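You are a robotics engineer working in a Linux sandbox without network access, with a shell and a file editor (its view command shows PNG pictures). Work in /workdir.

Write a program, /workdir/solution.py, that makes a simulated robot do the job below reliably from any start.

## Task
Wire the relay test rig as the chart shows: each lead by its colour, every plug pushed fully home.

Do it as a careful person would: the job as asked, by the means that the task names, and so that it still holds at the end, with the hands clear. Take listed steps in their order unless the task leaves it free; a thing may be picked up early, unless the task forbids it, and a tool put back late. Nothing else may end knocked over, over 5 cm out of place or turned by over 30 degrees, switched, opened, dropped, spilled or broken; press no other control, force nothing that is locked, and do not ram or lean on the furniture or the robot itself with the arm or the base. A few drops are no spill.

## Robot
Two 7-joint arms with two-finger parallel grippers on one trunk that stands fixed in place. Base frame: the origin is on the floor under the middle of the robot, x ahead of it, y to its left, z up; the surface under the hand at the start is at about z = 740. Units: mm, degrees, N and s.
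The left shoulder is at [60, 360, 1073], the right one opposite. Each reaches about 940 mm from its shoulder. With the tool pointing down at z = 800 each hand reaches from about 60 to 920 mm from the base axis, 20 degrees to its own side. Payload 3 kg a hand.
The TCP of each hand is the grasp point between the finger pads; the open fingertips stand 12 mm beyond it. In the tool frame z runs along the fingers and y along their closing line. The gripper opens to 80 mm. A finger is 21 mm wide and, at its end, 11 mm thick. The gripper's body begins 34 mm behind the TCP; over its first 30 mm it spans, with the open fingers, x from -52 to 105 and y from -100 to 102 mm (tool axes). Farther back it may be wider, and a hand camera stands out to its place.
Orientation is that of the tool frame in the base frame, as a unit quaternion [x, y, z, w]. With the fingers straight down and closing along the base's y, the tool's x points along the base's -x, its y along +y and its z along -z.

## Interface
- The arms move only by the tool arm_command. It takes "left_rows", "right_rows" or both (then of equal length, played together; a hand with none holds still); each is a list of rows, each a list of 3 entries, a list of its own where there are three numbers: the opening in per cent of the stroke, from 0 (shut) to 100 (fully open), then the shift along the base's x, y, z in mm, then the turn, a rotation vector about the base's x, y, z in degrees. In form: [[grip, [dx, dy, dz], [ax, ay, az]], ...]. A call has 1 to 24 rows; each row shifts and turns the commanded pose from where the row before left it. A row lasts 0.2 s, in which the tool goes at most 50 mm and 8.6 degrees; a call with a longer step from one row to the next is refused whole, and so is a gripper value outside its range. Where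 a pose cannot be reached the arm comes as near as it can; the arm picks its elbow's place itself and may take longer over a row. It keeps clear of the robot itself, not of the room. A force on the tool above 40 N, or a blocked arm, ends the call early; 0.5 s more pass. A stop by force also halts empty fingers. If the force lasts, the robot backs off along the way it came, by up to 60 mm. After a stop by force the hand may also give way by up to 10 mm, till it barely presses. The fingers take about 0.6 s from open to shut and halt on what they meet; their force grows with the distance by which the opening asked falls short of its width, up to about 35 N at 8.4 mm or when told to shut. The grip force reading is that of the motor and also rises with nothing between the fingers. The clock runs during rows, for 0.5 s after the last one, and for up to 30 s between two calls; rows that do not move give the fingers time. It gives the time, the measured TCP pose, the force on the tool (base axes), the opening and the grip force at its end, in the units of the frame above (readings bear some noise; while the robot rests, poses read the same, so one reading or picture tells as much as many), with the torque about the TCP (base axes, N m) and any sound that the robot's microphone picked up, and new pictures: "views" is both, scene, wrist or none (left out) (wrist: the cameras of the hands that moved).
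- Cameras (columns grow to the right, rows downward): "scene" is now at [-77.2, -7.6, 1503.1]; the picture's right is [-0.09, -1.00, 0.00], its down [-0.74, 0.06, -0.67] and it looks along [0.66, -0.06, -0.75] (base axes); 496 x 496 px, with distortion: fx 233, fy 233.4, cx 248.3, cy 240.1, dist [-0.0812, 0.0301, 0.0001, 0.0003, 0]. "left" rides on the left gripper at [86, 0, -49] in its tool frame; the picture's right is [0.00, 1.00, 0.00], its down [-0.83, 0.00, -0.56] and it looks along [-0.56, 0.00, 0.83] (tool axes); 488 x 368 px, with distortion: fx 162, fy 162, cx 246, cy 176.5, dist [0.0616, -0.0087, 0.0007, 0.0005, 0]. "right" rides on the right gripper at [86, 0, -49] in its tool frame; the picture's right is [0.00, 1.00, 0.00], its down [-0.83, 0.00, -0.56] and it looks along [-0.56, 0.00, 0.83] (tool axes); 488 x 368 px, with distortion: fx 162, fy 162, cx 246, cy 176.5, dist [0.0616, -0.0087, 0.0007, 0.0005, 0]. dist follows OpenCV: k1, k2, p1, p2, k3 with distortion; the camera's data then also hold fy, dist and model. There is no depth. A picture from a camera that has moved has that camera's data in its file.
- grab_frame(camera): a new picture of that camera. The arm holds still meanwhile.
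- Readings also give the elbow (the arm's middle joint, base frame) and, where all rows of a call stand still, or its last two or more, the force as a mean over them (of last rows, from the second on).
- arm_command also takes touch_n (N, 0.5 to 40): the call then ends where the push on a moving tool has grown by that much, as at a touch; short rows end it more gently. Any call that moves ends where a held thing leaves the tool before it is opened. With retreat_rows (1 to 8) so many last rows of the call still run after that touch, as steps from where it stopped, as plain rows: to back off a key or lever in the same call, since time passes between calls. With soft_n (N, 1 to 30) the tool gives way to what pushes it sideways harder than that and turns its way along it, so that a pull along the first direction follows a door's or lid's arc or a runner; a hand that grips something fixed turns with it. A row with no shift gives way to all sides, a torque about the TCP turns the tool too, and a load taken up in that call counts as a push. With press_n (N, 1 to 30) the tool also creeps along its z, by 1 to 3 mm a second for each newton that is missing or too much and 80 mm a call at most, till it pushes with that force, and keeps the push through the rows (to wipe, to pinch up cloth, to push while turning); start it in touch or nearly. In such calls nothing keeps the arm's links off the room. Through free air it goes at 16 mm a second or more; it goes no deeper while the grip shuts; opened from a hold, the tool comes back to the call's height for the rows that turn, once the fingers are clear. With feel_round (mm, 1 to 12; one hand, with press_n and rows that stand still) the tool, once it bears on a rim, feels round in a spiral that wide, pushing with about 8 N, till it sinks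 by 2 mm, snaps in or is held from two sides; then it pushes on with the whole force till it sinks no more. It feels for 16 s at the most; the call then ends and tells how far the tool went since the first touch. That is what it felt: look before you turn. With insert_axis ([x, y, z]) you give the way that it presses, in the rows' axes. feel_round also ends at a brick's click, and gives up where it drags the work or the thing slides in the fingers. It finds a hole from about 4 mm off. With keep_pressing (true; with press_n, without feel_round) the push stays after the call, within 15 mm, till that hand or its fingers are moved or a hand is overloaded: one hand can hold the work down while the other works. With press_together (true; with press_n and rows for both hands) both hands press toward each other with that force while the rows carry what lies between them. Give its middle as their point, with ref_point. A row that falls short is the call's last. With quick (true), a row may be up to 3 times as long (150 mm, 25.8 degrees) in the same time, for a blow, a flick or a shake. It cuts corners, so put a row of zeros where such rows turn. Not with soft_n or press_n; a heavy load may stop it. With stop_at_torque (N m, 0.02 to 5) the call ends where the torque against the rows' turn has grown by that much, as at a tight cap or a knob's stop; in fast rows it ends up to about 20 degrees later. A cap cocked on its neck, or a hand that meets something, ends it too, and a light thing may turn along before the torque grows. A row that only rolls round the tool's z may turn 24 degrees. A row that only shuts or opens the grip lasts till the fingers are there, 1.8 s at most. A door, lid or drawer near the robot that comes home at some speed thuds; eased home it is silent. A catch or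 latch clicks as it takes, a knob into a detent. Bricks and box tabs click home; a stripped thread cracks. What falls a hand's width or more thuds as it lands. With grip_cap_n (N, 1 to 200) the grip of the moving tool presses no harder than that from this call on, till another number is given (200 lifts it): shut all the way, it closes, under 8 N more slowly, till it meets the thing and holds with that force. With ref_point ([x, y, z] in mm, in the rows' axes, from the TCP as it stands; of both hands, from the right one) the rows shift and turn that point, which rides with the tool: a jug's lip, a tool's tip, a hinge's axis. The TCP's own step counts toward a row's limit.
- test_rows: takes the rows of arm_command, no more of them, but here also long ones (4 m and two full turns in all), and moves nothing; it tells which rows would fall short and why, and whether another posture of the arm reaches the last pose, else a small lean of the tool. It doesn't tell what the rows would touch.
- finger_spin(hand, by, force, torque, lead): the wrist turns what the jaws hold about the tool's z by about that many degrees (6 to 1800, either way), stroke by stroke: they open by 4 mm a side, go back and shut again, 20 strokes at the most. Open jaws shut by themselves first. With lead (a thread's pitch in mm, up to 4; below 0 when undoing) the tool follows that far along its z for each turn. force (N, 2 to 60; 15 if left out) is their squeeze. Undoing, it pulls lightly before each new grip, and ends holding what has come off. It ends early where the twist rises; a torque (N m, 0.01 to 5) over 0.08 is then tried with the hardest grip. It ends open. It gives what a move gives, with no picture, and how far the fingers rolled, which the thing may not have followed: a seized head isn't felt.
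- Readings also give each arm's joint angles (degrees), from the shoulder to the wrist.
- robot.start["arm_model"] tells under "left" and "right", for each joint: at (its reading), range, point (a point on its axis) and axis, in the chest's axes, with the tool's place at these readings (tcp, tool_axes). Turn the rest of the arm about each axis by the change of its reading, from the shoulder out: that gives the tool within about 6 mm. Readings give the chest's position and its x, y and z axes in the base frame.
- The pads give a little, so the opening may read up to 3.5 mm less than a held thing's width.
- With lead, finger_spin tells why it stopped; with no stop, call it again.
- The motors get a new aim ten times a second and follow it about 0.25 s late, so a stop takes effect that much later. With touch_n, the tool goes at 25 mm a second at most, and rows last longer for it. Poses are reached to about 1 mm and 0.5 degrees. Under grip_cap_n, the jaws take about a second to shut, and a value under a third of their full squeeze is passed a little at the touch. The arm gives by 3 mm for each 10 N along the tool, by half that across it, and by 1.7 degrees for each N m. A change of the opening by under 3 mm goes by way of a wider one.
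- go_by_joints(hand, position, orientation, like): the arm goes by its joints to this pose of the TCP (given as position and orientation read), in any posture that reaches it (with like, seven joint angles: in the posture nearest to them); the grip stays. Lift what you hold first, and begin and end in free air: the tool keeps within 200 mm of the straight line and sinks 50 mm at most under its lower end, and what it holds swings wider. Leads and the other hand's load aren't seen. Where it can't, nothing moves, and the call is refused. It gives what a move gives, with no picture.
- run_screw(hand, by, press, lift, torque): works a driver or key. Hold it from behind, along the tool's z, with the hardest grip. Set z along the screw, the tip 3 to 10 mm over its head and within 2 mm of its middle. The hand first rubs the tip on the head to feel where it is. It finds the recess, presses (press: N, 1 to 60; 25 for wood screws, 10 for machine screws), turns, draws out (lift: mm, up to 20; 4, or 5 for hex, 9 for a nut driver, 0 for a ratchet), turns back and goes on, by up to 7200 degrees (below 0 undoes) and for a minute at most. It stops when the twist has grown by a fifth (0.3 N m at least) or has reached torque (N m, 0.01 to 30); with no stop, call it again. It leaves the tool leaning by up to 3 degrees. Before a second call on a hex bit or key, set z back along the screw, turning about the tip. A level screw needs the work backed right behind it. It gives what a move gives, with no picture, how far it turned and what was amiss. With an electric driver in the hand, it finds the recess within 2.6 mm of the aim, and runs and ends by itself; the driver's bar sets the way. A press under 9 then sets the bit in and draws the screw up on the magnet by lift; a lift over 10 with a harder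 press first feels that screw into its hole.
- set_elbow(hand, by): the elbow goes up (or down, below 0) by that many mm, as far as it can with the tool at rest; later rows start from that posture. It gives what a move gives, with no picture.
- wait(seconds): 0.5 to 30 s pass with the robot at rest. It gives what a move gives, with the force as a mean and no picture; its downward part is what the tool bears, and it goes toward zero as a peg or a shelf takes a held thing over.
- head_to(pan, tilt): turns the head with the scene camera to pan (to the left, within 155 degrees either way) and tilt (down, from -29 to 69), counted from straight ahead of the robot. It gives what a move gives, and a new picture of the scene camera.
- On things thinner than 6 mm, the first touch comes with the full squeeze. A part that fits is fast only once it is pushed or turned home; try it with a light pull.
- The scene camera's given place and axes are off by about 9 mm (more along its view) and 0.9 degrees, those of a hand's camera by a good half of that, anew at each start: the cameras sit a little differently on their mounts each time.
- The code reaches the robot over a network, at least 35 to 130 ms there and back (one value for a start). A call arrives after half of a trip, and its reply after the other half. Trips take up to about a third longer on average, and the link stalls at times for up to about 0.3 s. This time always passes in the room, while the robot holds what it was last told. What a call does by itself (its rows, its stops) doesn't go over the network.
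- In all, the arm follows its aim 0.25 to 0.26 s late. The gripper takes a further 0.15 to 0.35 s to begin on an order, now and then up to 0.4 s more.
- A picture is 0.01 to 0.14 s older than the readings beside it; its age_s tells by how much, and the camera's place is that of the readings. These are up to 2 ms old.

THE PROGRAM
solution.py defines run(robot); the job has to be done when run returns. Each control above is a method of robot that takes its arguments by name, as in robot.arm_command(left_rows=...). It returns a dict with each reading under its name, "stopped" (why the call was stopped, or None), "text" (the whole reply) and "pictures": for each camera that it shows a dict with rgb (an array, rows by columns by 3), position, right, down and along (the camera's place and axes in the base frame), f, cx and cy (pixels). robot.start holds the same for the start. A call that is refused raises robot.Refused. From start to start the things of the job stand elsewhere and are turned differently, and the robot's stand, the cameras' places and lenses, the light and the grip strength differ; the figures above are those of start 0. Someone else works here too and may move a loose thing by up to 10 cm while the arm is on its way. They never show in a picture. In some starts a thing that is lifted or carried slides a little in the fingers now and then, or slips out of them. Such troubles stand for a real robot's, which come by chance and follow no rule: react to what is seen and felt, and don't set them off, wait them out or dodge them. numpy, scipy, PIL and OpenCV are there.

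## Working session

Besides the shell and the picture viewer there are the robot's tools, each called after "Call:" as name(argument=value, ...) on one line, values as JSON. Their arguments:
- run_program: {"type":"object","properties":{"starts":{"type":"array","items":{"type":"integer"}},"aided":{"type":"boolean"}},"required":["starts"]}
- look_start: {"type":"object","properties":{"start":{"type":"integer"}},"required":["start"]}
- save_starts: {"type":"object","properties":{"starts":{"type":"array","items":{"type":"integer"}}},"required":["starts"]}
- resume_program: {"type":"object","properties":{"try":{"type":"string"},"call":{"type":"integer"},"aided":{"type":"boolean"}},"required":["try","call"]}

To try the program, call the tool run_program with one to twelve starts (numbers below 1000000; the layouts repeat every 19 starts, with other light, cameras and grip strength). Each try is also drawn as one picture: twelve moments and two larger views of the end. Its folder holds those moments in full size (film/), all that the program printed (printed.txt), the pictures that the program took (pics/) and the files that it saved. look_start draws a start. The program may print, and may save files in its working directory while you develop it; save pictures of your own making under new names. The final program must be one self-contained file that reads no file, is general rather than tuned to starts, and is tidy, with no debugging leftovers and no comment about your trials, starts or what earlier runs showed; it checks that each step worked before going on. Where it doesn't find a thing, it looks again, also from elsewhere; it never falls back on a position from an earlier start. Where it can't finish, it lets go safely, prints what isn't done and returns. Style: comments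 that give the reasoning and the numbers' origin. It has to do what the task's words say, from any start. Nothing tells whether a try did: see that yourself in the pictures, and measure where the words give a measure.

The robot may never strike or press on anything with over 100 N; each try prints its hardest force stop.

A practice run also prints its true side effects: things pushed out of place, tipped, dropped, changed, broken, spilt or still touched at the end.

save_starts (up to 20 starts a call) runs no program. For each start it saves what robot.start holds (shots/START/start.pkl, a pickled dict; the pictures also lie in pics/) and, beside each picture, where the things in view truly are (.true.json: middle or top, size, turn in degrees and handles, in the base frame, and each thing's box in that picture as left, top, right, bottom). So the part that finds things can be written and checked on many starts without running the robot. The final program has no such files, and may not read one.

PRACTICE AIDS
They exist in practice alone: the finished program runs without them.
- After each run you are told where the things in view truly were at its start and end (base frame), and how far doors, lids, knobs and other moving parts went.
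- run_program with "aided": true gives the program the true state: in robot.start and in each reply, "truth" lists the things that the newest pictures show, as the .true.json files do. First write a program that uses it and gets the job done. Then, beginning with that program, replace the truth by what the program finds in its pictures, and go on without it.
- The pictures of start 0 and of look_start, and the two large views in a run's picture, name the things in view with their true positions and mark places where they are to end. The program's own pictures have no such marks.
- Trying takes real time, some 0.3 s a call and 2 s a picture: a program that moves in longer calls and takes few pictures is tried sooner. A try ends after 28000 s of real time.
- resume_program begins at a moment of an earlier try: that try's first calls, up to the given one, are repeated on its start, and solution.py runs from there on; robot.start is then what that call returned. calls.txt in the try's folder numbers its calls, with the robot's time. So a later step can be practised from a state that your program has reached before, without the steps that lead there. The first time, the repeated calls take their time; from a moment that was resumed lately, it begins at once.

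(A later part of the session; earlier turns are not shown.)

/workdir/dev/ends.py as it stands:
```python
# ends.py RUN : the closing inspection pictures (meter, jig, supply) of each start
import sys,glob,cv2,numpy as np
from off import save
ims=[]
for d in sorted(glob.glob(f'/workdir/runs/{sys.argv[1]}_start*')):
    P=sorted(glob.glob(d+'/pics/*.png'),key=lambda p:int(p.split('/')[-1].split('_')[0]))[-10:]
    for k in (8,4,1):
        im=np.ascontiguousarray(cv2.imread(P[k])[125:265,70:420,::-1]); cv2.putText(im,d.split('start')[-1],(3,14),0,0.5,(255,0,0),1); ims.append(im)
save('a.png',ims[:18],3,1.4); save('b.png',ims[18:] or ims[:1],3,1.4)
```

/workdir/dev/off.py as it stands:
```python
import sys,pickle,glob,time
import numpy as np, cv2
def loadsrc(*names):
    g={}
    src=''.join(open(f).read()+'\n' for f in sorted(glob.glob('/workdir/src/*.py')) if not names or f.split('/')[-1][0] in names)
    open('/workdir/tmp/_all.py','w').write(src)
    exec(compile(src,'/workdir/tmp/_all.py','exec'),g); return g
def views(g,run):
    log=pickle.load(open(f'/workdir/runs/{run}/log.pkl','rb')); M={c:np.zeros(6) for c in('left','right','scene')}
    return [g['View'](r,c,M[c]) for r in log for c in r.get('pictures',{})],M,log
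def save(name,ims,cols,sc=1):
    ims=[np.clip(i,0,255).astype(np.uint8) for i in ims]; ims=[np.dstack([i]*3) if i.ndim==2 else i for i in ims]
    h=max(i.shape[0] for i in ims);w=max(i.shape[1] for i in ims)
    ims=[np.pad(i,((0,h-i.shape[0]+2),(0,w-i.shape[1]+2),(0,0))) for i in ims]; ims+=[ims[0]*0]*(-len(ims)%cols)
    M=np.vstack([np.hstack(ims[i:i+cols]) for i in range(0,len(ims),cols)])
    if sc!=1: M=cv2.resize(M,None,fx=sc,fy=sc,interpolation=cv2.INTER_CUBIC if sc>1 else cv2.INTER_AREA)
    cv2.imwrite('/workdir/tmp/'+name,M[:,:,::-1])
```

Call:
run_program(starts=[19000,19001,19002,19004,19005,19011,19014,19017,19013,19008,19007,19018])

```text
start 19000: the program ran to its end; ended at 1534 s after 898 calls; force stops 0; side effects: none; picture: runs/042_start19000/film.png
truly, at the start (base frame, mm): red test lead middle [428.0, 120.0, 744.0]; red banana plug middle [442.0, 355.0, 746.0], turned -1.0 degrees; red banana plug middle [369.0, -106.0, 746.0], turned -29.0 degrees; blue test lead middle [420.0, 104.0, 743.0]; blue banana plug middle [389.0, 334.0, 746.0], turned 8.0 degrees; blue banana plug middle [411.0, -130.0, 746.0], turned 175.0 degrees; green test lead middle [440.0, -40.0, 742.0]; green banana plug middle [456.0, 196.0, 746.0], turned -159.0 degrees; green banana plug middle [423.0, -277.0, 746.0], turned 144.0 degrees; yellow test lead middle [490.0, 22.0, 742.0]; yellow banana plug middle [490.0, 259.0, 746.0], turned -153.0 degrees; yellow banana plug middle [489.0, -215.0, 746.0], turned 130.0 degrees; black test lead middle [522.0, 90.0, 742.0]; black banana plug middle [521.0, 327.0, 746.0], turned -20.0 degrees; black banana plug middle [524.0, -147.0, 746.0], turned 13.0 degrees; milliohm meter middle [658.0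, -204.0, 802.0], turned -97.0 degrees
truly, at the end (base frame, mm): red test lead middle [469.0, 171.0, 761.0]; red banana plug middle [568.0, 228.0, 792.0], turned 88.0 degrees; red banana plug middle [598.0, 99.0, 792.0], turned -95.0 degrees; blue test lead middle [449.0, -109.0, 765.0]; blue banana plug middle [587.0, -61.0, 792.0], turned -94.0 degrees; blue banana plug middle [556.0, -191.0, 792.0], turned 83.0 degrees; green test lead middle [465.0, 219.0, 764.0]; green banana plug middle [571.0, 318.0, 792.0], turned 88.0 degrees; green banana plug middle [601.0, 139.0, 792.0], turned -94.0 degrees; yellow test lead middle [454.0, -111.0, 762.0]; yellow banana plug middle [590.0, -21.0, 792.0], turned 86.0 degrees; yellow banana plug middle [550.0, -236.0, 792.0], turned -98.0 degrees; black test lead middle [468.0, 160.0, 764.0]; black banana plug middle [570.0, 273.0, 792.0], turned 72.0 degrees; black banana plug middle [595.0, 59.0, 792.0], turned 86.0 degrees; adapter plate middle [412.0, -960.0, 752.0], turned -86.0 degrees
The rig is wired as the chart shows.

start 19001: the program ran to its end; ended at 1394 s after 810 calls; force stops 0; side effects: none; picture: runs/042_start19001/film.png
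truly, at the start (base frame, mm): red test lead middle [437.0, -70.0, 743.0]; red banana plug middle [443.0, 167.0, 746.0], turned 100.0 degrees; red banana plug middle [443.0, -306.0, 746.0], turned 172.0 degrees; blue test lead middle [426.0, 30.0, 742.0]; blue banana plug middle [391.0, 263.0, 746.0], turned 17.0 degrees; blue banana plug middle [463.0, -204.0, 746.0], turned 28.0 degrees; green test lead middle [540.0, -118.0, 743.0]; green banana plug middle [488.0, 112.0, 746.0], turned 131.0 degrees; green banana plug middle [558.0, -352.0, 746.0], turned -121.0 degrees; yellow test lead middle [522.0, 5.0, 742.0]; yellow banana plug middle [522.0, 241.0, 746.0], turned 151.0 degrees; yellow banana plug middle [521.0, -232.0, 746.0], turned -142.0 degrees; black test lead middle [577.0, 68.0, 742.0]; black banana plug middle [582.0, 305.0, 746.0], turned -22.0 degrees; black banana plug middle [574.0, -169.0, 746.0], turned 12.0 degrees; milliohm meter middle [734.0, -259.0, 802.0], turned -92.0 degrees
truly, at the end (base frame, mm): red test lead middle [526.0, 79.0, 765.0]; red banana plug middle [645.0, 164.0, 792.0], turned 101.0 degrees; red banana plug middle [653.0, 36.0, 792.0], turned 91.0 degrees; blue test lead middle [526.0, -187.0, 763.0]; blue banana plug middle [632.0, -254.0, 792.0], turned 88.0 degrees; blue banana plug middle [668.0, -124.0, 792.0], turned 96.0 degrees; green test lead middle [520.0, 135.0, 762.0]; green banana plug middle [626.0, 252.0, 792.0], turned 103.0 degrees; green banana plug middle [649.0, 75.0, 792.0], turned 96.0 degrees; yellow test lead middle [529.0, -179.0, 767.0]; yellow banana plug middle [664.0, -84.0, 792.0], turned 95.0 degrees; yellow banana plug middle [630.0, -299.0, 792.0], turned -93.0 degrees;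 black test lead middle [529.0, 85.0, 764.0]; black banana plug middle [656.0, -4.0, 792.0], turned -99.0 degrees; black banana plug middle [636.0, 208.0, 792.0], turned 104.0 degrees; yellow scrap tray middle [547.0, 940.0, 754.0], turned -90.0 degrees
At 506 s, with the left hand at [ 536. -176.  786.], it lost its hold.
A try to fetch the black lead came to nothing; looking again.
The rig is wired as the chart shows.

start 19002: the program ran to its end; ended at 1305 s after 805 calls; force stops 0; side effects: none; picture: runs/042_start19002/film.png
truly, at the start (base frame, mm): red test lead middle [562.0, -75.0, 746.0]; red banana plug middle [509.0, 157.0, 746.0], turned -171.0 degrees; red banana plug middle [610.0, -307.0, 746.0], turned -170.0 degrees; blue test lead middle [451.0, 83.0, 742.0]; blue banana plug middle [475.0, 319.0, 746.0], turned -19.0 degrees; blue banana plug middle [430.0, -153.0, 746.0], turned 27.0 degrees; green test lead middle [508.0, 61.0, 742.0]; green banana plug middle [542.0, 296.0, 746.0], turned 178.0 degrees; green banana plug middle [474.0, -173.0, 746.0], turned 131.0 degrees; yellow test lead middle [584.0, -64.0, 744.0]; yellow banana plug middle [557.0, 164.0, 746.0], turned 170.0 degrees; yellow banana plug middle [569.0, -299.0, 746.0], turned -175.0 degrees; black test lead middle [597.0, 88.0, 742.0]; black banana plug middle [598.0, 325.0, 746.0], turned -17.0 degrees; black banana plug middle [599.0, -149.0, 746.0], turned 26.0 degrees; bench supply middle [795.0, 261.0, 802.0], turned -86.0 degrees
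truly, at the end (base frame, mm): red test lead middle [546.0, 163.0, 762.0]; red banana plug middle [695.0, 209.0, 792.0], turned 94.0 degrees; red banana plug middle [638.0, 93.0, 792.0], turned -91.0 degrees; blue test lead middle [533.0, -140.0, 763.0]; blue banana plug middle [636.0, -67.0, 792.0], turned -90.0 degrees; green test lead middle [541.0, 211.0, 766.0]; green banana plug middle [689.0, 299.0, 792.0], turned 94.0 degrees; green banana plug middle [639.0, 133.0, 792.0], turned 83.0 degrees; yellow test lead middle [543.0, -142.0, 762.0]; yellow banana plug middle [636.0, -27.0, 792.0], turned 90.0 degrees; black test lead middle [547.0, 150.0, 768.0]; black banana plug middle [692.0, 254.0, 792.0], turned 94.0 degrees; black banana plug middle [638.0, 53.0, 792.0], turned -100.0 degrees; adapter plate middle [512.0, -960.0, 752.0], turned -86.0 degrees
The rig is wired as the chart shows.

start 19004: the program ran to its end; ended at 1373 s after 808 calls; force stops 0; side effects: none; picture: runs/042_start19004/film.png
truly, at the start (base frame, mm): red test lead middle [385.0, -9.0, 742.0]; red banana plug middle [370.0, 228.0, 746.0], turned -149.0 degrees; red banana plug middle [399.0, -245.0, 746.0], turned 90.0 degrees; blue test lead middle [457.0, 139.0, 744.0]; blue banana plug middle [500.0, 371.0, 746.0], turned -15.0 degrees; blue banana plug middle [381.0, -85.0, 746.0], turned -113.0 degrees; green test lead middle [459.0, -52.0, 742.0]; green banana plug middle [417.0, 181.0, 746.0], turned 3.0 degrees; green banana plug middle [503.0, -283.0, 746.0], turned -8.0 degrees; yellow test lead middle [449.0, 51.0, 744.0]; yellow banana plug middle [450.0, 287.0, 746.0], turned -14.0 degrees; yellow banana plug middle [444.0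, -186.0, 746.0], turned -91.0 degrees; black test lead middle [533.0, 94.0, 742.0]; black banana plug middle [550.0, 330.0, 746.0], turned -25.0 degrees; black banana plug middle [518.0, -143.0, 746.0], turned 9.0 degrees; bench supply middle [683.0, 265.0, 802.0], turned -82.0 degrees
truly, at the end (base frame, mm): red test lead middle [452.0, 137.0, 765.0]; red banana plug middle [587.0, 206.0, 792.0], turned 98.0 degrees; red banana plug middle [566.0, 90.0, 792.0], turned -92.0 degrees; blue test lead middle [445.0, -146.0, 763.0]; blue banana plug middle [569.0, -70.0, 792.0], turned -89.0 degrees; blue banana plug middle [563.0, -209.0, 792.0], turned -84.0 degrees; green test lead middle [449.0, 199.0, 762.0]; green banana plug middle [574.0, 295.0, 792.0], turned 87.0 degrees; green banana plug middle [565.0, 130.0, 792.0], turned 91.0 degrees; yellow test lead middle [454.0, -145.0, 762.0]; yellow banana plug middle [567.0, -254.0, 792.0], turned 94.0 degrees; yellow banana plug middle [567.0, -30.0, 792.0], turned 93.0 degrees; black test lead middle [456.0, 146.0, 762.0]; black banana plug middle [581.0, 251.0, 792.0], turned 111.0 degrees; black banana plug middle [566.0, 50.0, 792.0], turned -95.0 degrees; adapter plate middle [412.0, -960.0, 752.0], turned -86.0 degrees
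The rig is wired as the chart shows.

start 19005: the program ran to its end; ended at 1438 s after 890 calls; force stops 0; side effects: none; picture: runs/042_start19005/film.png
truly, at the start (base frame, mm): red test lead middle [337.0, 57.0, 742.0]; red banana plug middle [323.0, 293.0, 746.0], turned -151.0 degrees; red banana plug middle [351.0, -180.0, 746.0], turned 37.0 degrees; blue test lead middle [441.0, -73.0, 743.0]; blue banana plug middle [392.0, 158.0, 746.0], turned -170.0 degrees; blue banana plug middle [491.0, -304.0, 746.0], turned 9.0 degrees; green test lead middle [427.0, -25.0, 742.0]; green banana plug middle [444.0, 211.0, 746.0], turned 164.0 degrees; green banana plug middle [415.0, -261.0, 746.0], turned 179.0 degrees; yellow test lead middle [521.0, 95.0, 742.0]; yellow banana plug middle [534.0, 329.0, 746.0], turned 63.0 degrees; yellow banana plug middle [496.0, -138.0, 746.0], turned -175.0 degrees; black test lead middle [520.0, 5.0, 743.0]; black banana plug middle [516.0, 240.0, 746.0], turned -170.0 degrees; black banana plug middle [517.0, -230.0, 746.0], turned -11.0 degrees; bench supply middle [684.0, 269.0, 802.0], turned -88.0 degrees
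truly, at the end (base frame, mm): red test lead middle [462.0, 154.0, 764.0]; red banana plug middle [590.0, 94.0, 792.0], turned 86.0 degrees; red banana plug middle [582.0, 221.0, 792.0], turned 97.0 degrees; blue test lead middle [453.0, -130.0, 765.0]; blue banana plug middle [584.0, -66.0, 792.0], turned 100.0 degrees; green test lead middle [465.0, 216.0, 765.0]; green banana plug middle [592.0, 133.0, 792.0], turned 89.0 degrees; green banana plug middle [580.0, 311.0, 792.0], turned 93.0 degrees; yellow test lead middle [460.0, -131.0, 764.0]; yellow banana plug middle [586.0, -26.0, 792.0], turned 89.0 degrees; black test lead middle [467.0, 150.0, 763.0]; black banana plug middle [589.0, 54.0, 792.0], turned -95.0 degrees; black banana plug middle [581.0, 266.0, 792.0], turned 92.0 degrees; adapter plate middle [412.0, -960.0, 752.0], turned -86.0 degrees; yellow scrap tray middle [497.0, 990.0, 754.0], turned -90.0 degrees
At 1055 s, with the left hand at [489. 503. 768.], it lost its hold.
A try to plug the green lead came to nothing; looking again.
The rig is wired as the chart shows.

start 19011: the program ran to its end; ended at 1366 s after 837 calls; force stops 0; side effects: none; picture: runs/042_start19011/film.png
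truly, at the start (base frame, mm): red test lead middle [285.0, -3.0, 742.0]; red banana plug middle [293.0, 234.0, 746.0], turned -157.0 degrees; red banana plug middle [277.0, -240.0, 746.0], turned 31.0 degrees; blue test lead middle [326.0, -8.0, 742.0]; blue banana plug middle [328.0, 229.0, 746.0], turned -13.0 degrees; blue banana plug middle [327.0, -245.0, 746.0], turned 33.0 degrees; green test lead middle [355.0, -102.0, 742.0]; green banana plug middle [375.0, 134.0, 746.0], turned -154.0 degrees; green banana plug middle [333.0, -338.0, 746.0], turned 138.0 degrees; yellow test lead middle [414.0, 37.0, 742.0]; yellow banana plug middle [380.0, 271.0, 746.0], turned -145.0 degrees; yellow banana plug middle [448.0, -198.0, 746.0], turned 138.0 degrees; black test lead middle [466.0, -80.0, 742.0]; black banana plug middle [455.0, 157.0, 746.0], turned -18.0 degrees; black banana plug middle [479.0, -317.0, 746.0], turned 16.0 degrees; milliohm meter middle [639.0, -260.0, 802.0], turned -97.0 degrees
truly, at the end (base frame, mm): red test lead middle [394.0, 103.0, 763.0]; red banana plug middle [528.0, 175.0, 792.0], turned 97.0 degrees; red banana plug middle [507.0, 39.0, 792.0], turned -96.0 degrees; blue test lead middle [398.0, -176.0, 763.0]; blue banana plug middle [507.0, -121.0, 792.0], turned 90.0 degrees; green test lead middle [391.0, 160.0, 765.0]; green banana plug middle [517.0, 264.0, 792.0], turned 84.0 degrees; green banana plug middle [506.0, 79.0, 792.0], turned 90.0 degrees; yellow test lead middle [400.0, -189.0, 766.0]; yellow banana plug middle [507.0, -81.0, 792.0], turned 89.0 degrees; yellow banana plug middle [531.0, -292.0, 792.0], turned -97.0 degrees; black test lead middle [400.0, 106.0, 762.0]; black banana plug middle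 [523.0, 220.0, 792.0], turned 116.0 degrees; black banana plug middle [507.0, -1.0, 792.0], turned -91.0 degrees; yellow scrap tray middle [447.0, 940.0, 754.0], turned -90.0 degrees; burnt probe block middle [767.0, 720.0, 758.0], turned -78.0 degrees
The rig is wired as the chart shows.

start 19014: the program ran to its end; ended at 1349 s after 799 calls; force stops 0; side effects: none; picture: runs/042_start19014/film.png
truly, at the start (base frame, mm): red test lead middle [578.0, -70.0, 743.0]; red banana plug middle [539.0, 159.0, 747.0], turned 117.0 degrees; red banana plug middle [578.0, -306.0, 746.0], turned 13.0 degrees; blue test lead middle [586.0, 155.0, 743.0]; blue banana plug middle [588.0, 390.0, 746.0], turned -151.0 degrees; blue banana plug middle [646.0, -65.0, 747.0], turned -56.0 degrees; green test lead middle [619.0, -9.0, 742.0]; green banana plug middle [628.0, 229.0, 746.0], turned -159.0 degrees; green banana plug middle [609.0, -245.0, 746.0], turned 133.0 degrees; yellow test lead middle [660.0, -9.0, 742.0]; yellow banana plug middle [673.0, 227.0, 746.0], turned -154.0 degrees; yellow banana plug middle [647.0, -246.0, 746.0], turned 104.0 degrees; black test lead middle [729.0, 69.0, 742.0]; black banana plug middle [723.0, 306.0, 746.0], turned -19.0 degrees; black banana plug middle [737.0, -167.0, 746.0], turned 15.0 degrees; bench supply middle [845.0, 259.0, 802.0], turned -88.0 degrees
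truly, at the end (base frame, mm): red test lead middle [619.0, 130.0, 764.0]; red banana plug middle [743.0, 211.0, 792.0], turned 91.0 degrees; red banana plug middle [740.0, 82.0, 792.0], turned -83.0 degrees; blue test lead middle [651.0, -157.0, 762.0]; blue banana plug middle [759.0, -77.0, 792.0], turned 109.0 degrees; blue banana plug middle [786.0, -221.0, 792.0], turned -89.0 degrees; green test lead middle [621.0, 195.0, 764.0]; green banana plug middle [735.0, 121.0, 792.0], turned 97.0 degrees; green banana plug middle [741.0, 301.0, 792.0], turned -102.0 degrees; yellow test lead middle [656.0, -162.0, 765.0]; yellow banana plug middle [786.0, -266.0, 792.0], turned 37.0 degrees; yellow banana plug middle [755.0, -37.0, 792.0], turned 97.0 degrees; black test lead middle [628.0, 145.0, 762.0]; black banana plug middle [742.0, 256.0, 792.0], turned 92.0 degrees; black banana plug middle [745.0, 42.0, 792.0], turned -83.0 degrees; adapter plate middle [612.0, -960.0, 752.0], turned -86.0 degrees
The rig is wired as the chart shows.

start 19017: the program ran to its end; ended at 1549 s after 982 calls; force stops 0; side effects: none; picture: runs/042_start19017/film.png
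truly, at the start (base frame, mm): red test lead middle [327.0, -231.0, 742.0]; red banana plug middle [293.0, 4.0, 746.0], turned 173.0 degrees; red banana plug middle [362.0, -465.0, 746.0], turned -8.0 degrees; blue test lead middle [339.0, -6.0, 742.0]; blue banana plug middle [338.0, 230.0, 746.0], turned -18.0 degrees; blue banana plug middle [369.0, -240.0, 746.0], turned 106.0 degrees; green test lead middle [440.0, -34.0, 744.0]; green banana plug middle [495.0, 196.0, 746.0], turned -3.0 degrees; green banana plug middle [398.0, -265.0, 746.0], turned -154.0 degrees; yellow test lead middle [400.0, -48.0, 742.0]; yellow banana plug middle [374.0, 183.0, 746.0], turned 142.0 degrees; yellow banana plug middle [465.0, -274.0, 746.0], turned 83.0 degrees; black test lead middle [458.0, -129.0, 742.0]; black banana plug middle [408.0, 102.0, 746.0], turned 37.0 degrees; black banana plug middle [511.0, -359.0, 746.0], turned 5.0 degrees; bench supply middle [654.0, 100.0, 802.0], turned -90.0 degrees
truly, at the end (base frame, mm): red test lead middle [410.0, 7.0, 762.0]; red banana plug middle [550.0, 55.0, 792.0], turned 90.0 degrees; red banana plug middle [515.0, -53.0, 792.0], turned 179.0 degrees; blue test lead middle [404.0, -282.0, 762.0]; blue banana plug middle [513.0, -213.0, 792.0], turned -91.0 degrees; blue banana plug middle [535.0, -352.0, 792.0], turned 80.0 degrees; green test lead middle [413.0, 75.0, 766.0]; green banana plug middle [515.0, -13.0, 792.0], turned 92.0 degrees; green banana plug middle [551.0, 146.0, 792.0], turned 88.0 degrees; yellow test lead middle [409.0, -281.0, 763.0]; yellow banana plug middle [534.0, -397.0, 792.0], turned -89.0 degrees; yellow banana plug middle [513.0, -173.0, 792.0], turned 93.0 degrees; black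 test lead middle [416.0, 11.0, 765.0]; black banana plug middle [551.0, 100.0, 792.0], turned 90.0 degrees; black banana plug middle [515.0, -93.0, 792.0], turned -93.0 degrees; yellow scrap tray middle [447.0, 840.0, 754.0], turned -90.0 degrees
The rig is wired as the chart shows.

start 19013: the program ran to its end; ended at 1284 s after 776 calls; force stops 0; side effects: none; picture: runs/042_start19013/film.png
truly, at the start (base frame, mm): red test lead middle [496.0, 14.0, 742.0]; red banana plug middle [484.0, 251.0, 746.0], turned -152.0 degrees; red banana plug middle [508.0, -222.0, 746.0], turned 36.0 degrees; blue test lead middle [589.0, 124.0, 742.0]; blue banana plug middle [639.0, 355.0, 746.0], turned -18.0 degrees; blue banana plug middle [541.0, -109.0, 746.0], turned 10.0 degrees; green test lead middle [596.0, -78.0, 742.0]; green banana plug middle [610.0, 159.0, 746.0], turned -14.0 degrees; green banana plug middle [580.0, -314.0, 746.0], turned 136.0 degrees; yellow test lead middle [621.0, 0.0, 742.0]; yellow banana plug middle [615.0, 237.0, 746.0], turned -144.0 degrees; yellow banana plug middle [627.0, -237.0, 746.0], turned 111.0 degrees; black test lead middle [683.0, 29.0, 742.0]; black banana plug middle [668.0, 266.0, 746.0], turned -17.0 degrees; black banana plug middle [702.0, -207.0, 746.0], turned 17.0 degrees; bench supply middle [809.0, 212.0, 802.0], turned -85.0 degrees
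truly, at the end (base frame, mm): red test lead middle [597.0, 80.0, 765.0]; red banana plug middle [711.0, 157.0, 792.0], turned 60.0 degrees; red banana plug middle [731.0, 34.0, 792.0], turned -32.0 degrees; blue test lead middle [615.0, -183.0, 763.0]; green test lead middle [596.0, 142.0, 765.0]; green banana plug middle [727.0, 74.0, 792.0], turned 97.0 degrees; green banana plug middle [703.0, 247.0, 792.0], turned -82.0 degrees; yellow test lead middle [619.0, -198.0, 763.0]; black test lead middle [603.0, 83.0, 763.0]; black banana plug middle [734.0, -6.0, 792.0], turned 105.0 degrees; black banana plug middle [707.0, 202.0, 792.0], turned -88.0 degrees; yellow scrap tray middle [647.0, 940.0, 754.0], turned -90.0 degrees
The rig is wired as the chart shows.

start 19008: the program ran to its end; ended at 1823 s after 1174 calls; force stops 0; side effects: none; picture: runs/042_start19008/film.png
truly, at the start (base frame, mm): red test lead middle [299.0, -111.0, 742.0]; red banana plug middle [282.0, 126.0, 746.0], turned -151.0 degrees; red banana plug middle [316.0, -347.0, 746.0], turned 38.0 degrees; blue test lead middle [337.0, -151.0, 742.0]; blue banana plug middle [326.0, 86.0, 746.0], turned -10.0 degrees; blue banana plug middle [350.0, -388.0, 746.0], turned 36.0 degrees; green test lead middle [387.0, -231.0, 742.0]; green banana plug middle [381.0, 6.0, 746.0], turned -147.0 degrees; green banana plug middle [392.0, -468.0, 746.0], turned 145.0 degrees; yellow test lead middle [438.0, -25.0, 742.0]; yellow banana plug middle [460.0, 211.0, 746.0], turned -159.0 degrees; yellow banana plug middle [414.0, -261.0, 746.0], turned 124.0 degrees; black test lead middle [490.0, -229.0, 742.0]; black banana plug middle [492.0, 8.0, 746.0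], turned -21.0 degrees; black banana plug middle [489.0, -466.0, 746.0], turned 13.0 degrees; bench supply middle [630.0, 115.0, 802.0], turned -93.0 degrees
truly, at the end (base frame, mm): red test lead middle [411.0, 4.0, 767.0]; red banana plug middle [525.0, 77.0, 792.0], turned 87.0 degrees; red banana plug middle [549.0, -54.0, 792.0], turned -95.0 degrees; blue test lead middle [403.0, -265.0, 766.0]; blue banana plug middle [534.0, -213.0, 792.0], turned -96.0 degrees; blue banana plug middle [517.0, -349.0, 792.0], turned 82.0 degrees; green test lead middle [420.0, 78.0, 764.0]; green banana plug middle [551.0, -14.0, 792.0], turned -95.0 degrees; green banana plug middle [530.0, 166.0, 792.0], turned 87.0 degrees; yellow test lead middle [409.0, -265.0, 764.0]; yellow banana plug middle [537.0, -173.0, 792.0], turned 85.0 degrees; yellow banana plug middle [511.0, -393.0, 792.0], turned -98.0 degrees; black test lead middle [418.0, 18.0, 765.0]; black banana plug middle [545.0, -93.0, 792.0], turned -95.0 degrees; black banana plug middle [527.0, 121.0, 792.0], turned 88.0 degrees; yellow scrap tray middle [447.0, 840.0, 754.0], turned -90.0 degrees
A try to plug the yellow lead came to nothing; looking again.
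The rig is wired as the chart shows.

start 19007: the program ran to its end; ended at 1400 s after 839 calls; force stops 0; side effects: none; picture: runs/042_start19007/film.png
truly, at the start (base frame, mm): red test lead middle [345.0, -87.0, 742.0]; red banana plug middle [347.0, 150.0, 746.0], turned -155.0 degrees; red banana plug middle [344.0, -324.0, 746.0], turned 33.0 degrees; blue test lead middle [405.0, -53.0, 742.0]; blue banana plug middle [432.0, 182.0, 746.0], turned -37.0 degrees; blue banana plug middle [383.0, -289.0, 746.0], turned 36.0 degrees; green test lead middle [453.0, -220.0, 743.0]; green banana plug middle [477.0, 14.0, 749.0], turned -18.0 degrees; green banana plug middle [469.0, -456.0, 746.0], turned 10.0 degrees; yellow test lead middle [499.0, -143.0, 743.0]; yellow banana plug middle [458.0, 89.0, 746.0], turned -168.0 degrees; yellow banana plug middle [561.0, -371.0, 746.0], turned 180.0 degrees; black test lead middle [492.0, -57.0, 742.0]; black banana plug middle [472.0, 179.0, 746.0], turned 14.0 degrees; black banana plug middle [515.0, -293.0, 746.0], turned 12.0 degrees; bench supply middle [688.0, 115.0, 802.0], turned -80.0 degrees
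truly, at the end (base frame, mm): red test lead middle [482.0, -14.0, 762.0]; red banana plug middle [618.0, -62.0, 792.0], turned -96.0 degrees; red banana plug middle [594.0, 52.0, 792.0], turned -83.0 degrees; blue test lead middle [471.0, -285.0, 767.0]; blue banana plug middle [589.0, -367.0, 792.0], turned -96.0 degrees; blue banana plug middle [604.0, -222.0, 792.0], turned 84.0 degrees; green test lead middle [480.0, 44.0, 764.0]; green banana plug middle [622.0, -23.0, 792.0], turned -96.0 degrees; green banana plug middle [578.0, 140.0, 792.0], turned 126.0 degrees; yellow test lead middle [483.0, -288.0, 763.0]; yellow banana plug middle [585.0, -412.0, 792.0], turned -152.0 degrees; yellow banana plug middle [606.0, -182.0, 792.0], turned 86.0 degrees; black test lead middle [482.0, -10.0, 763.0]; black banana plug middle [587.0, 96.0, 792.0], turned 101.0 degrees; black banana plug middle [615.0, -102.0, 792.0], turned -99.0 degrees; yellow scrap tray middle [497.0, 840.0, 754.0], turned -90.0 degrees
The rig is wired as the chart shows.

start 19018: the program ran to its end; ended at 1509 s after 886 calls; force stops 0; side effects: none; picture: runs/042_start19018/film.png
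truly, at the start (base frame, mm): red test lead middle [366.0, 44.0, 742.0]; red banana plug middle [364.0, 281.0, 746.0], turned -155.0 degrees; red banana plug middle [367.0, -193.0, 746.0], turned 37.0 degrees; blue test lead middle [466.0, 168.0, 742.0]; blue banana plug middle [470.0, 405.0, 746.0], turned -13.0 degrees; blue banana plug middle [464.0, -69.0, 746.0], turned 15.0 degrees; green test lead middle [417.0, -52.0, 742.0]; green banana plug middle [459.0, 182.0, 746.0], turned -162.0 degrees; green banana plug middle [374.0, -284.0, 746.0], turned 138.0 degrees; yellow test lead middle [518.0, 157.0, 745.0]; yellow banana plug middle [550.0, 391.0, 746.0], turned -28.0 degrees; yellow banana plug middle [459.0, -71.0, 759.0], turned 9.0 degrees; black test lead middle [502.0, 49.0, 742.0]; black banana plug middle [486.0, 286.0, 746.0], turned -26.0 degrees; black banana plug middle [519.0, -187.0, 746.0], turned 25.0 degrees; milliohm meter middle [669.0, -252.0, 802.0], turned -117.0 degrees
truly, at the end (base frame, mm): red test lead middle [435.0, 150.0, 763.0]; red banana plug middle [549.0, 78.0, 792.0], turned -90.0 degrees; red banana plug middle [567.0, 218.0, 792.0], turned 87.0 degrees; blue test lead middle [442.0, -120.0, 769.0]; blue banana plug middle [578.0, -205.0, 792.0], turned -117.0 degrees; blue banana plug middle [549.0, -82.0, 792.0], turned 90.0 degrees; green test lead middle [445.0, 225.0, 765.0]; green banana plug middle [549.0, 118.0, 792.0], turned 91.0 degrees; green banana plug middle [573.0, 308.0, 792.0], turned -94.0 degrees; yellow test lead middle [438.0, -110.0, 767.0]; yellow banana plug middle [549.0, -42.0, 792.0], turned -93.0 degrees; yellow banana plug middle [557.0, -245.0, 792.0], turned 59.0 degrees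; black test lead middle [444.0, 156.0, 762.0]; black banana plug middle [549.0, 38.0, 792.0], turned -93.0 degrees; black banana plug middle [570.0, 263.0, 792.0], turned 90.0 degrees; adapter plate middle [412.0, -960.0, 752.0], turned -86.0 degrees
A try to fetch the yellow lead came to nothing; looking again.
The rig is wired as the chart shows.
```

```bash
cd /workdir && cmp solution.py tmp/final2.py && echo same; wc -l solution.py; cd dev && python3 ends.py 042; ls -la /workdir/tmp/a.png /workdir/tmp/b.png
```

```text
same
1860 solution.py
-rw-r--r-- 1 agent agent 2134869 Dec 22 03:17 /workdir/tmp/a.png
-rw-r--r-- 1 agent agent 2112988 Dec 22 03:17 /workdir/tmp/b.png
```

View /workdir/tmp/a.png

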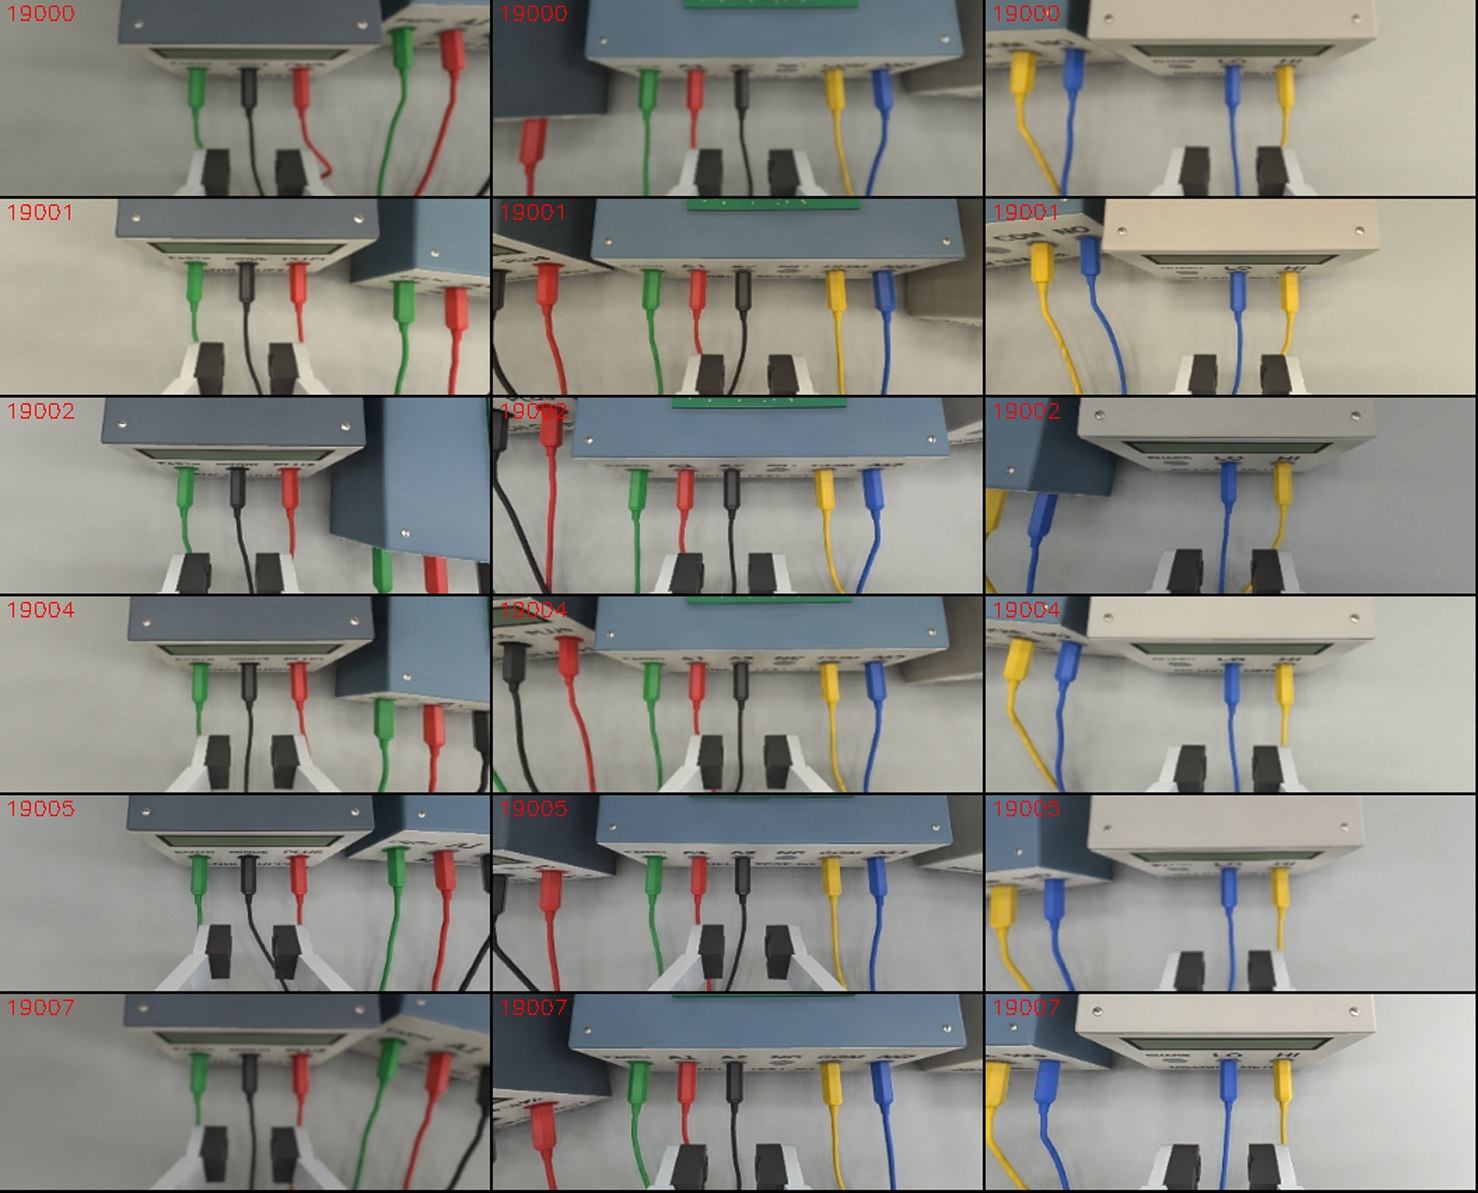

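View /workdir/tmp/b.png

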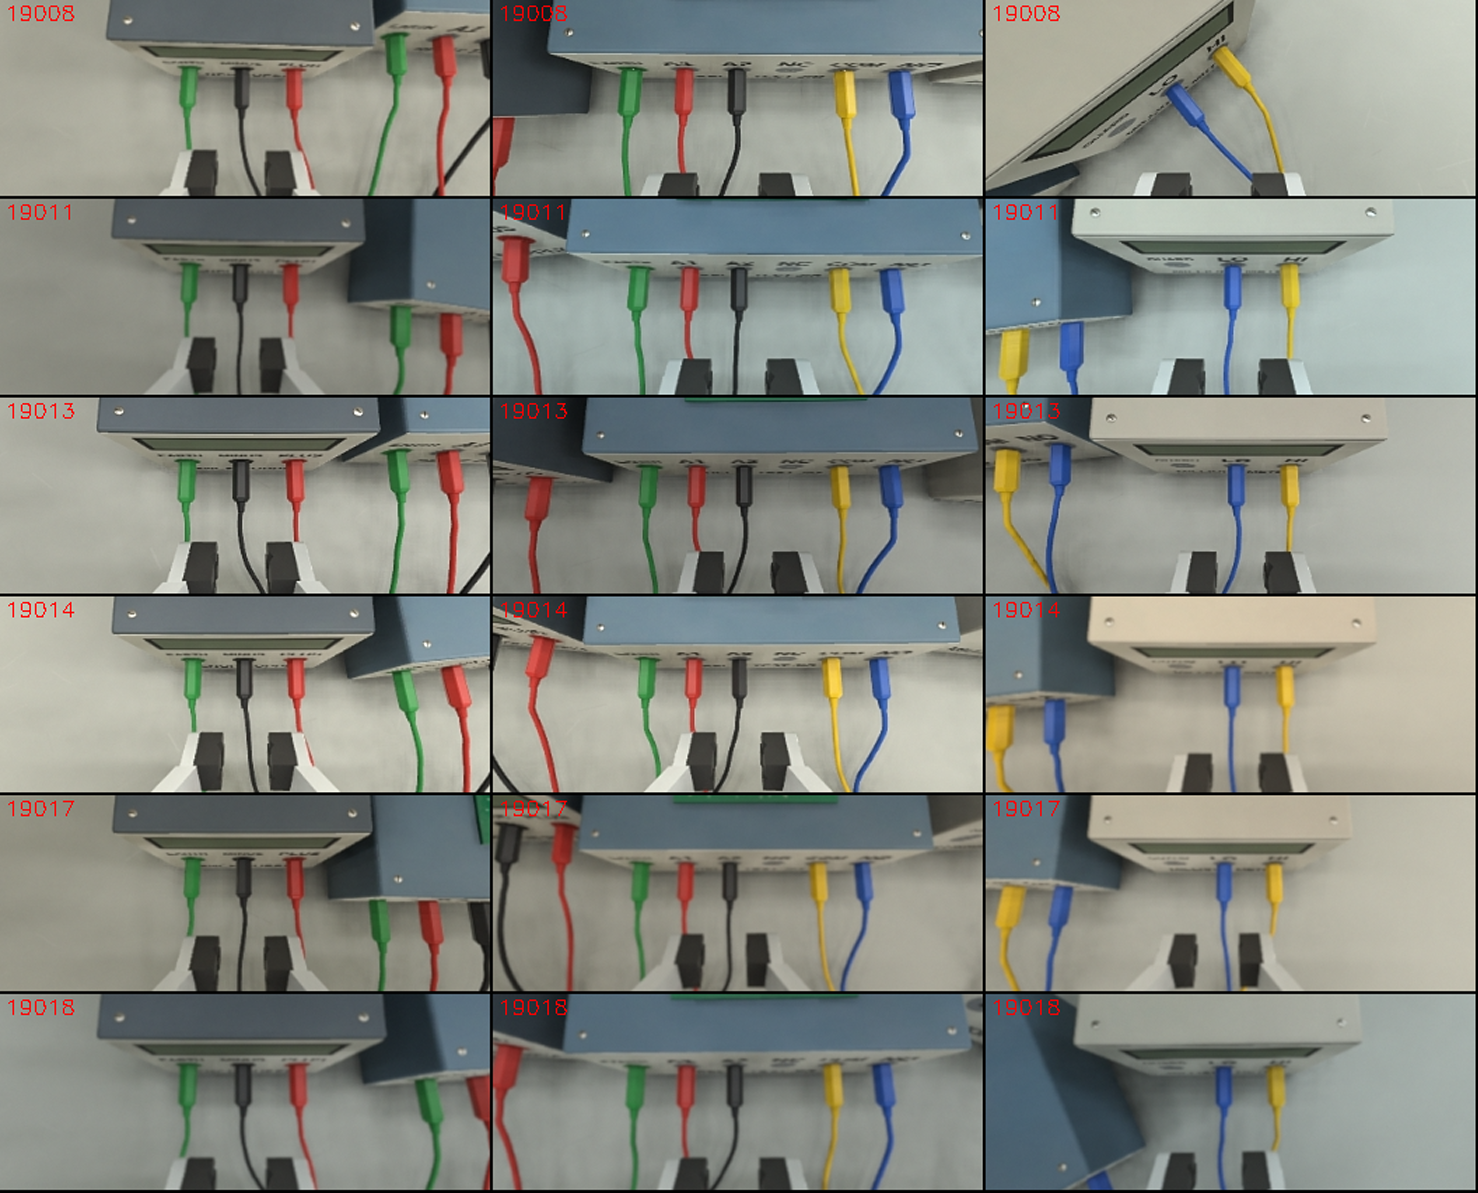

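```bash
cd /workdir; cat dev/ends.py; ls; ls -d */*042* 2>/dev/null | head -30; sed -n 1,80p solution.py; grep -n -i "chart" solution.py
```

```text
# ends.py RUN : the closing inspection pictures (meter, jig, supply) of each start
import sys,glob,cv2,numpy as np
from off import save
ims=[]
for d in sorted(glob.glob(f'/workdir/runs/{sys.argv[1]}_start*')):
    P=sorted(glob.glob(d+'/pics/*.png'),key=lambda p:int(p.split('/')[-1].split('_')[0]))[-10:]
    for k in (8,4,1):
        im=np.ascontiguousarray(cv2.imread(P[k])[125:265,70:420,::-1]); cv2.putText(im,d.split('start')[-1],(3,14),0,0.5,(255,0,0),1); ims.append(im)
save('a.png',ims[:18],3,1.4); save('b.png',ims[18:] or ims[:1],3,1.4)
__pycache__
dev
pics
runs
shots
solution.py
src
start0
tmp
runs/042_start19000
runs/042_start19001
runs/042_start19002
runs/042_start19004
runs/042_start19005
runs/042_start19007
runs/042_start19008
runs/042_start19011
runs/042_start19013
runs/042_start19014
runs/042_start19017
runs/042_start19018
"""Wires the relay test rig as its chart shows.

1. The hand cameras find the three instruments by their sockets, and read the chart.
2. The leads are lifted off each other, the uppermost first, and laid beside the instruments.
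3. Lead by lead, each plug is gripped in line, felt into its socket and pushed till it snaps.
4. Every plug is measured from above, at once and again at the end, and pushed anew if it stands out.

After every errand the table is looked at again and the next grip is chosen
afresh, so a plug that slipped or was moved is simply taken where it now lies.
Lengths are in mm, angles in degrees and forces in N, in the base frame."""
from collections import Counter, namedtuple
from itertools import chain as chained, islice

import cv2
import numpy as np
from scipy.ndimage import map_coordinates
from scipy.optimize import least_squares
from scipy.sparse import coo_matrix
from scipy.sparse.csgraph import dijkstra
from scipy.spatial import cKDTree
from scipy.spatial.transform import Rotation

# ---------------------------------------------------------------------------
# Sizes of the equipment (mm), measured on it with the hand cameras.
# ---------------------------------------------------------------------------
TABLE = 740.0
SOCKET_Z = TABLE + 52.0      # all sockets sit in one row at this height
DISC = 10.5                  # radius of the coloured disc round a socket's hole
# Per instrument: width, depth, height, socket pitch, and its terminals from
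# left to right with their disc colours. The chart lists them in this order.
INSTRUMENTS = {
    'supply': (150, 190, 125, 45.0, (('EARTH', 'green'), ('MINUS', 'black'), ('PLUS', 'red'))),
    'jig': (250, 160, 100, 40.0, (('EARTH', 'green'), ('A1', 'grey'), ('A2', 'grey'),
                                  ('NC', 'grey'), ('COM', 'grey'), ('NO', 'grey'))),
    'meter': (160, 190, 125, 45.0, (('GUARD', 'grey'), ('LO', 'grey'), ('HI', 'grey'))),
}
# A plug, from the shoulder where the pin leaves its six-sided body.
PIN, BODY, BOOT, PLUG_RADIUS = 18.0, 34.0, 8.0, 6.0
CABLE = 410.0
COLOURS = ('green', 'black', 'red', 'yellow', 'blue')
UP = np.array([0.0, 0.0, 1.0])


def along(heading):
    """Level unit vector(s) of a heading in degrees, counted from x toward y."""
    h = np.radians(heading)
    return np.stack([np.cos(h), np.sin(h), np.zeros_like(h, dtype=float)], -1)


def wrap(angle):
    return (angle + 180.0) % 360.0 - 180.0


def at_height(point, z):
    return np.array([point[0], point[1], z], float)


def rolled_up(heading, roll):
    """The vertical after a roll about the heading; above 0 it lifts the left side."""
    return UP * np.cos(np.radians(roll)) - along(heading + 90) * np.sin(np.radians(roll))


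def tool_axes(heading, lean, roll):
    """Fingers tipped by lean from straight down toward the heading, with the
    camera on that side, so that it looks down on what they hold."""
    a, up, t = along(heading), rolled_up(heading, roll), np.radians(lean)
    x, z = a * np.cos(t) + up * np.sin(t), a * np.sin(t) - up * np.cos(t)
    return np.stack([x, np.cross(z, x), z], 1)


# ---------------------------------------------------------------------------
# Pictures
# ---------------------------------------------------------------------------
class View:
    """A picture with its camera. mount is the camera's error on its bracket
    (shift in mm and turn in degrees, camera axes); it is shared between the
    views of one camera, so all of them profit when it is refined."""

    def __init__(self, reply, camera, mount):
        pic = reply['pictures'][camera]
1:"""Wires the relay test rig as its chart shows.
3:1. The hand cameras find the three instruments by their sockets, and read the chart.
30:# left to right with their disc colours. The chart lists them in this order.
362:# The chart
364:def read_chart(view, jig):
367:    The chart draws all twelve terminals in one row: a dot in the lead's colour
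371:    # Seen on an upright plane about where the chart stands, the row is straight.
434:        seen &= (behind[..., 0] < 0) | (np.abs(behind[..., 1]) > box.width / 2)     # the chart's dark foot is there
862:        self.fence = 620.0      # beyond this x the hand only goes straight on and back, past the chart
1078:        # The first change of posture is a wide one, so it isn't made close to the chart.
1299:        for arm in self.arms:      # the chart's foot begins 245 mm behind the panels
1310:            chart = view and read_chart(view, jig)
1311:            if chart:
1313:                self.wiring = {colour: [Socket(named[name], k) for name, k in ends] for colour, ends in chart.items()}
1844:            return ['all leads, as ' + ('the chart was not read' if self.boxes else 'the instruments were not found')]
1860:    print('Not done: ' + '; '.join(undone) if undone else 'The rig is wired as the chart shows.')
```

```bash
cd /workdir; ls runs/042_start19008; cat runs/042_start19008/printed.txt; ls runs/042_start19008/pics/*.png | tail -14; tail -30 runs/042_start19008/calls.txt | cut -c1-200; sed -n 1790,1860p solution.py
cd dev; cat > charts042.py <<'E'
import glob,cv2,numpy as np
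P=sorted(glob.glob('/workdir/runs/042_start19008/pics/*.png'),key=lambda p:int(p.split('/')[-1].split('_')[0]))[-12:]
ims=[]
for p in P:
    im=cv2.resize(cv2.imread(p),(488,368)); cv2.putText(im,p.split('/')[-1],(3,14),0,0.5,(0,0,255),1); ims.append(im)
cv2.imwrite('/workdir/tmp/c.png',np.vstack([np.hstack(ims[i:i+3]) for i in range(0,12,3)]))
E
python3 charts042.py
```

```text
calls.txt
film
film.png
pics
printed.txt
solution.py
A try to plug the yellow lead came to nothing; looking again.
The rig is wired as the chart shows.
runs/042_start19008/pics/817_right.png
runs/042_start19008/pics/864_right.png
runs/042_start19008/pics/874_left.png
runs/042_start19008/pics/878_left.png
runs/042_start19008/pics/903_left.png
runs/042_start19008/pics/921_left.png
runs/042_start19008/pics/922_left.png
runs/042_start19008/pics/925_left.png
runs/042_start19008/pics/931_left.png
runs/042_start19008/pics/934_left.png
runs/042_start19008/pics/952_left.png
runs/042_start19008/pics/970_left.png
runs/042_start19008/pics/976_left.png
runs/042_start19008/pics/979_left.png
1145 1790.0 s arm_command
1146 1790.2 s test_rows
1147 1791.6 s arm_command
1148 1792.3 s arm_command
1149 1792.5 s test_rows
1150 1793.6 s arm_command
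1151 1794.4 s arm_command
1152 1794.6 s test_rows
1153 1795.7 s arm_command
1154 1796.5 s arm_command
1155 1797.3 s test_rows
1156 1801.5 s arm_command
1157 1801.5 s test_rows
1158 1802.9 s arm_command
1159 1803.8 s test_rows
1160 1808.0 s arm_command
1161 1809.0 s set_elbow
1162 1809.0 s test_rows
1163 1810.6 s arm_command
1164 1811.3 s arm_command
1165 1811.5 s test_rows
1166 1812.9 s arm_command
1167 1813.7 s arm_command
1168 1813.9 s test_rows
1169 1815.3 s arm_command
1170 1816.0 s arm_command
1171 1817.1 s test_rows
1172 1821.4 s arm_command
1173 1821.5 s test_rows
1174 1823.1 s arm_command

    def wire(self):
        """Works till all sockets are full or no way is left."""
        searches = 0
        for _ in range(45):      # the job takes 15 errands when all goes well
            if not self.empty():
                self.check_all()
                if not self.empty():
                    return
            grip, plan = self.choose()
            if searches < (3 if grip else 7) and (not grip or self.worth_a_search(grip)):
                dx, z = ((0, 40), (40, 10), (-40, 80))[searches % 3]
                spots = np.array([(220, 480), (0, 480), (-185, 420), (-185, 180), (-185, -60)]) + (dx, 0)
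                for arm in self.arms:
                    self.overview(arm, spots, HIGH + z)
                searches += 1
            elif grip:
                worked = self.handle(grip, plan)
                if not worked:
                    print(f'A try to {grip.errand} the {grip.plug.colour} lead came to nothing; looking again.')
                    self.setbacks.append(grip)
                self.look_after(grip, worked)
            else:
                break
        self.check_all()

    def look_after(self, grip, worked):
        """Looks where the lead has gone, and at those that it may have moved."""
        arm, colour = grip.arm, grip.plug.colour
        if not self.bench.loose(colour):
            return
        if arm.rise():
            self.bench.update([arm.look()])
        spots = [(-185, 300)]
        if colour in self.stowed or not worked:
            spots.insert(0, (0, 480))
        if self.in_front() or not worked:
            spots += [(-185, 50), (-185, -200)]
        self.overview(arm, spots)

    def let_go(self):
        """Puts down whatever the hands hold."""
        for arm in self.arms:
            arm.resync()
            if arm.opening == 0:
                self.set_down(arm, GRIP_Z, 22.0)

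    def run(self):
        front = self.find_jig()
        if front is not None and self.find_instruments(front) and self.read_wiring():
            self.wire()

    def undone(self):
        if not self.wiring:
            return ['all leads, as ' + ('the chart was not read' if self.boxes else 'the instruments were not found')]
        return [f'{colour} plug not home in {socket.box.name} {socket.box.terminals[socket.number][0]}'
                for colour in COLOURS for socket in self.wiring[colour]
                if socket in self.empty() or not self.seated.get(socket)]


def run(robot):
    job = Job(robot)
    try:
        job.run()
    except robot.Refused as refusal:
        print(f'A move was refused: {refusal}')
        job.let_go()
    for arm in job.arms:
        arm.park()
    undone = job.undone()
    print('Not done: ' + '; '.join(undone) if undone else 'The rig is wired as the chart shows.')
```

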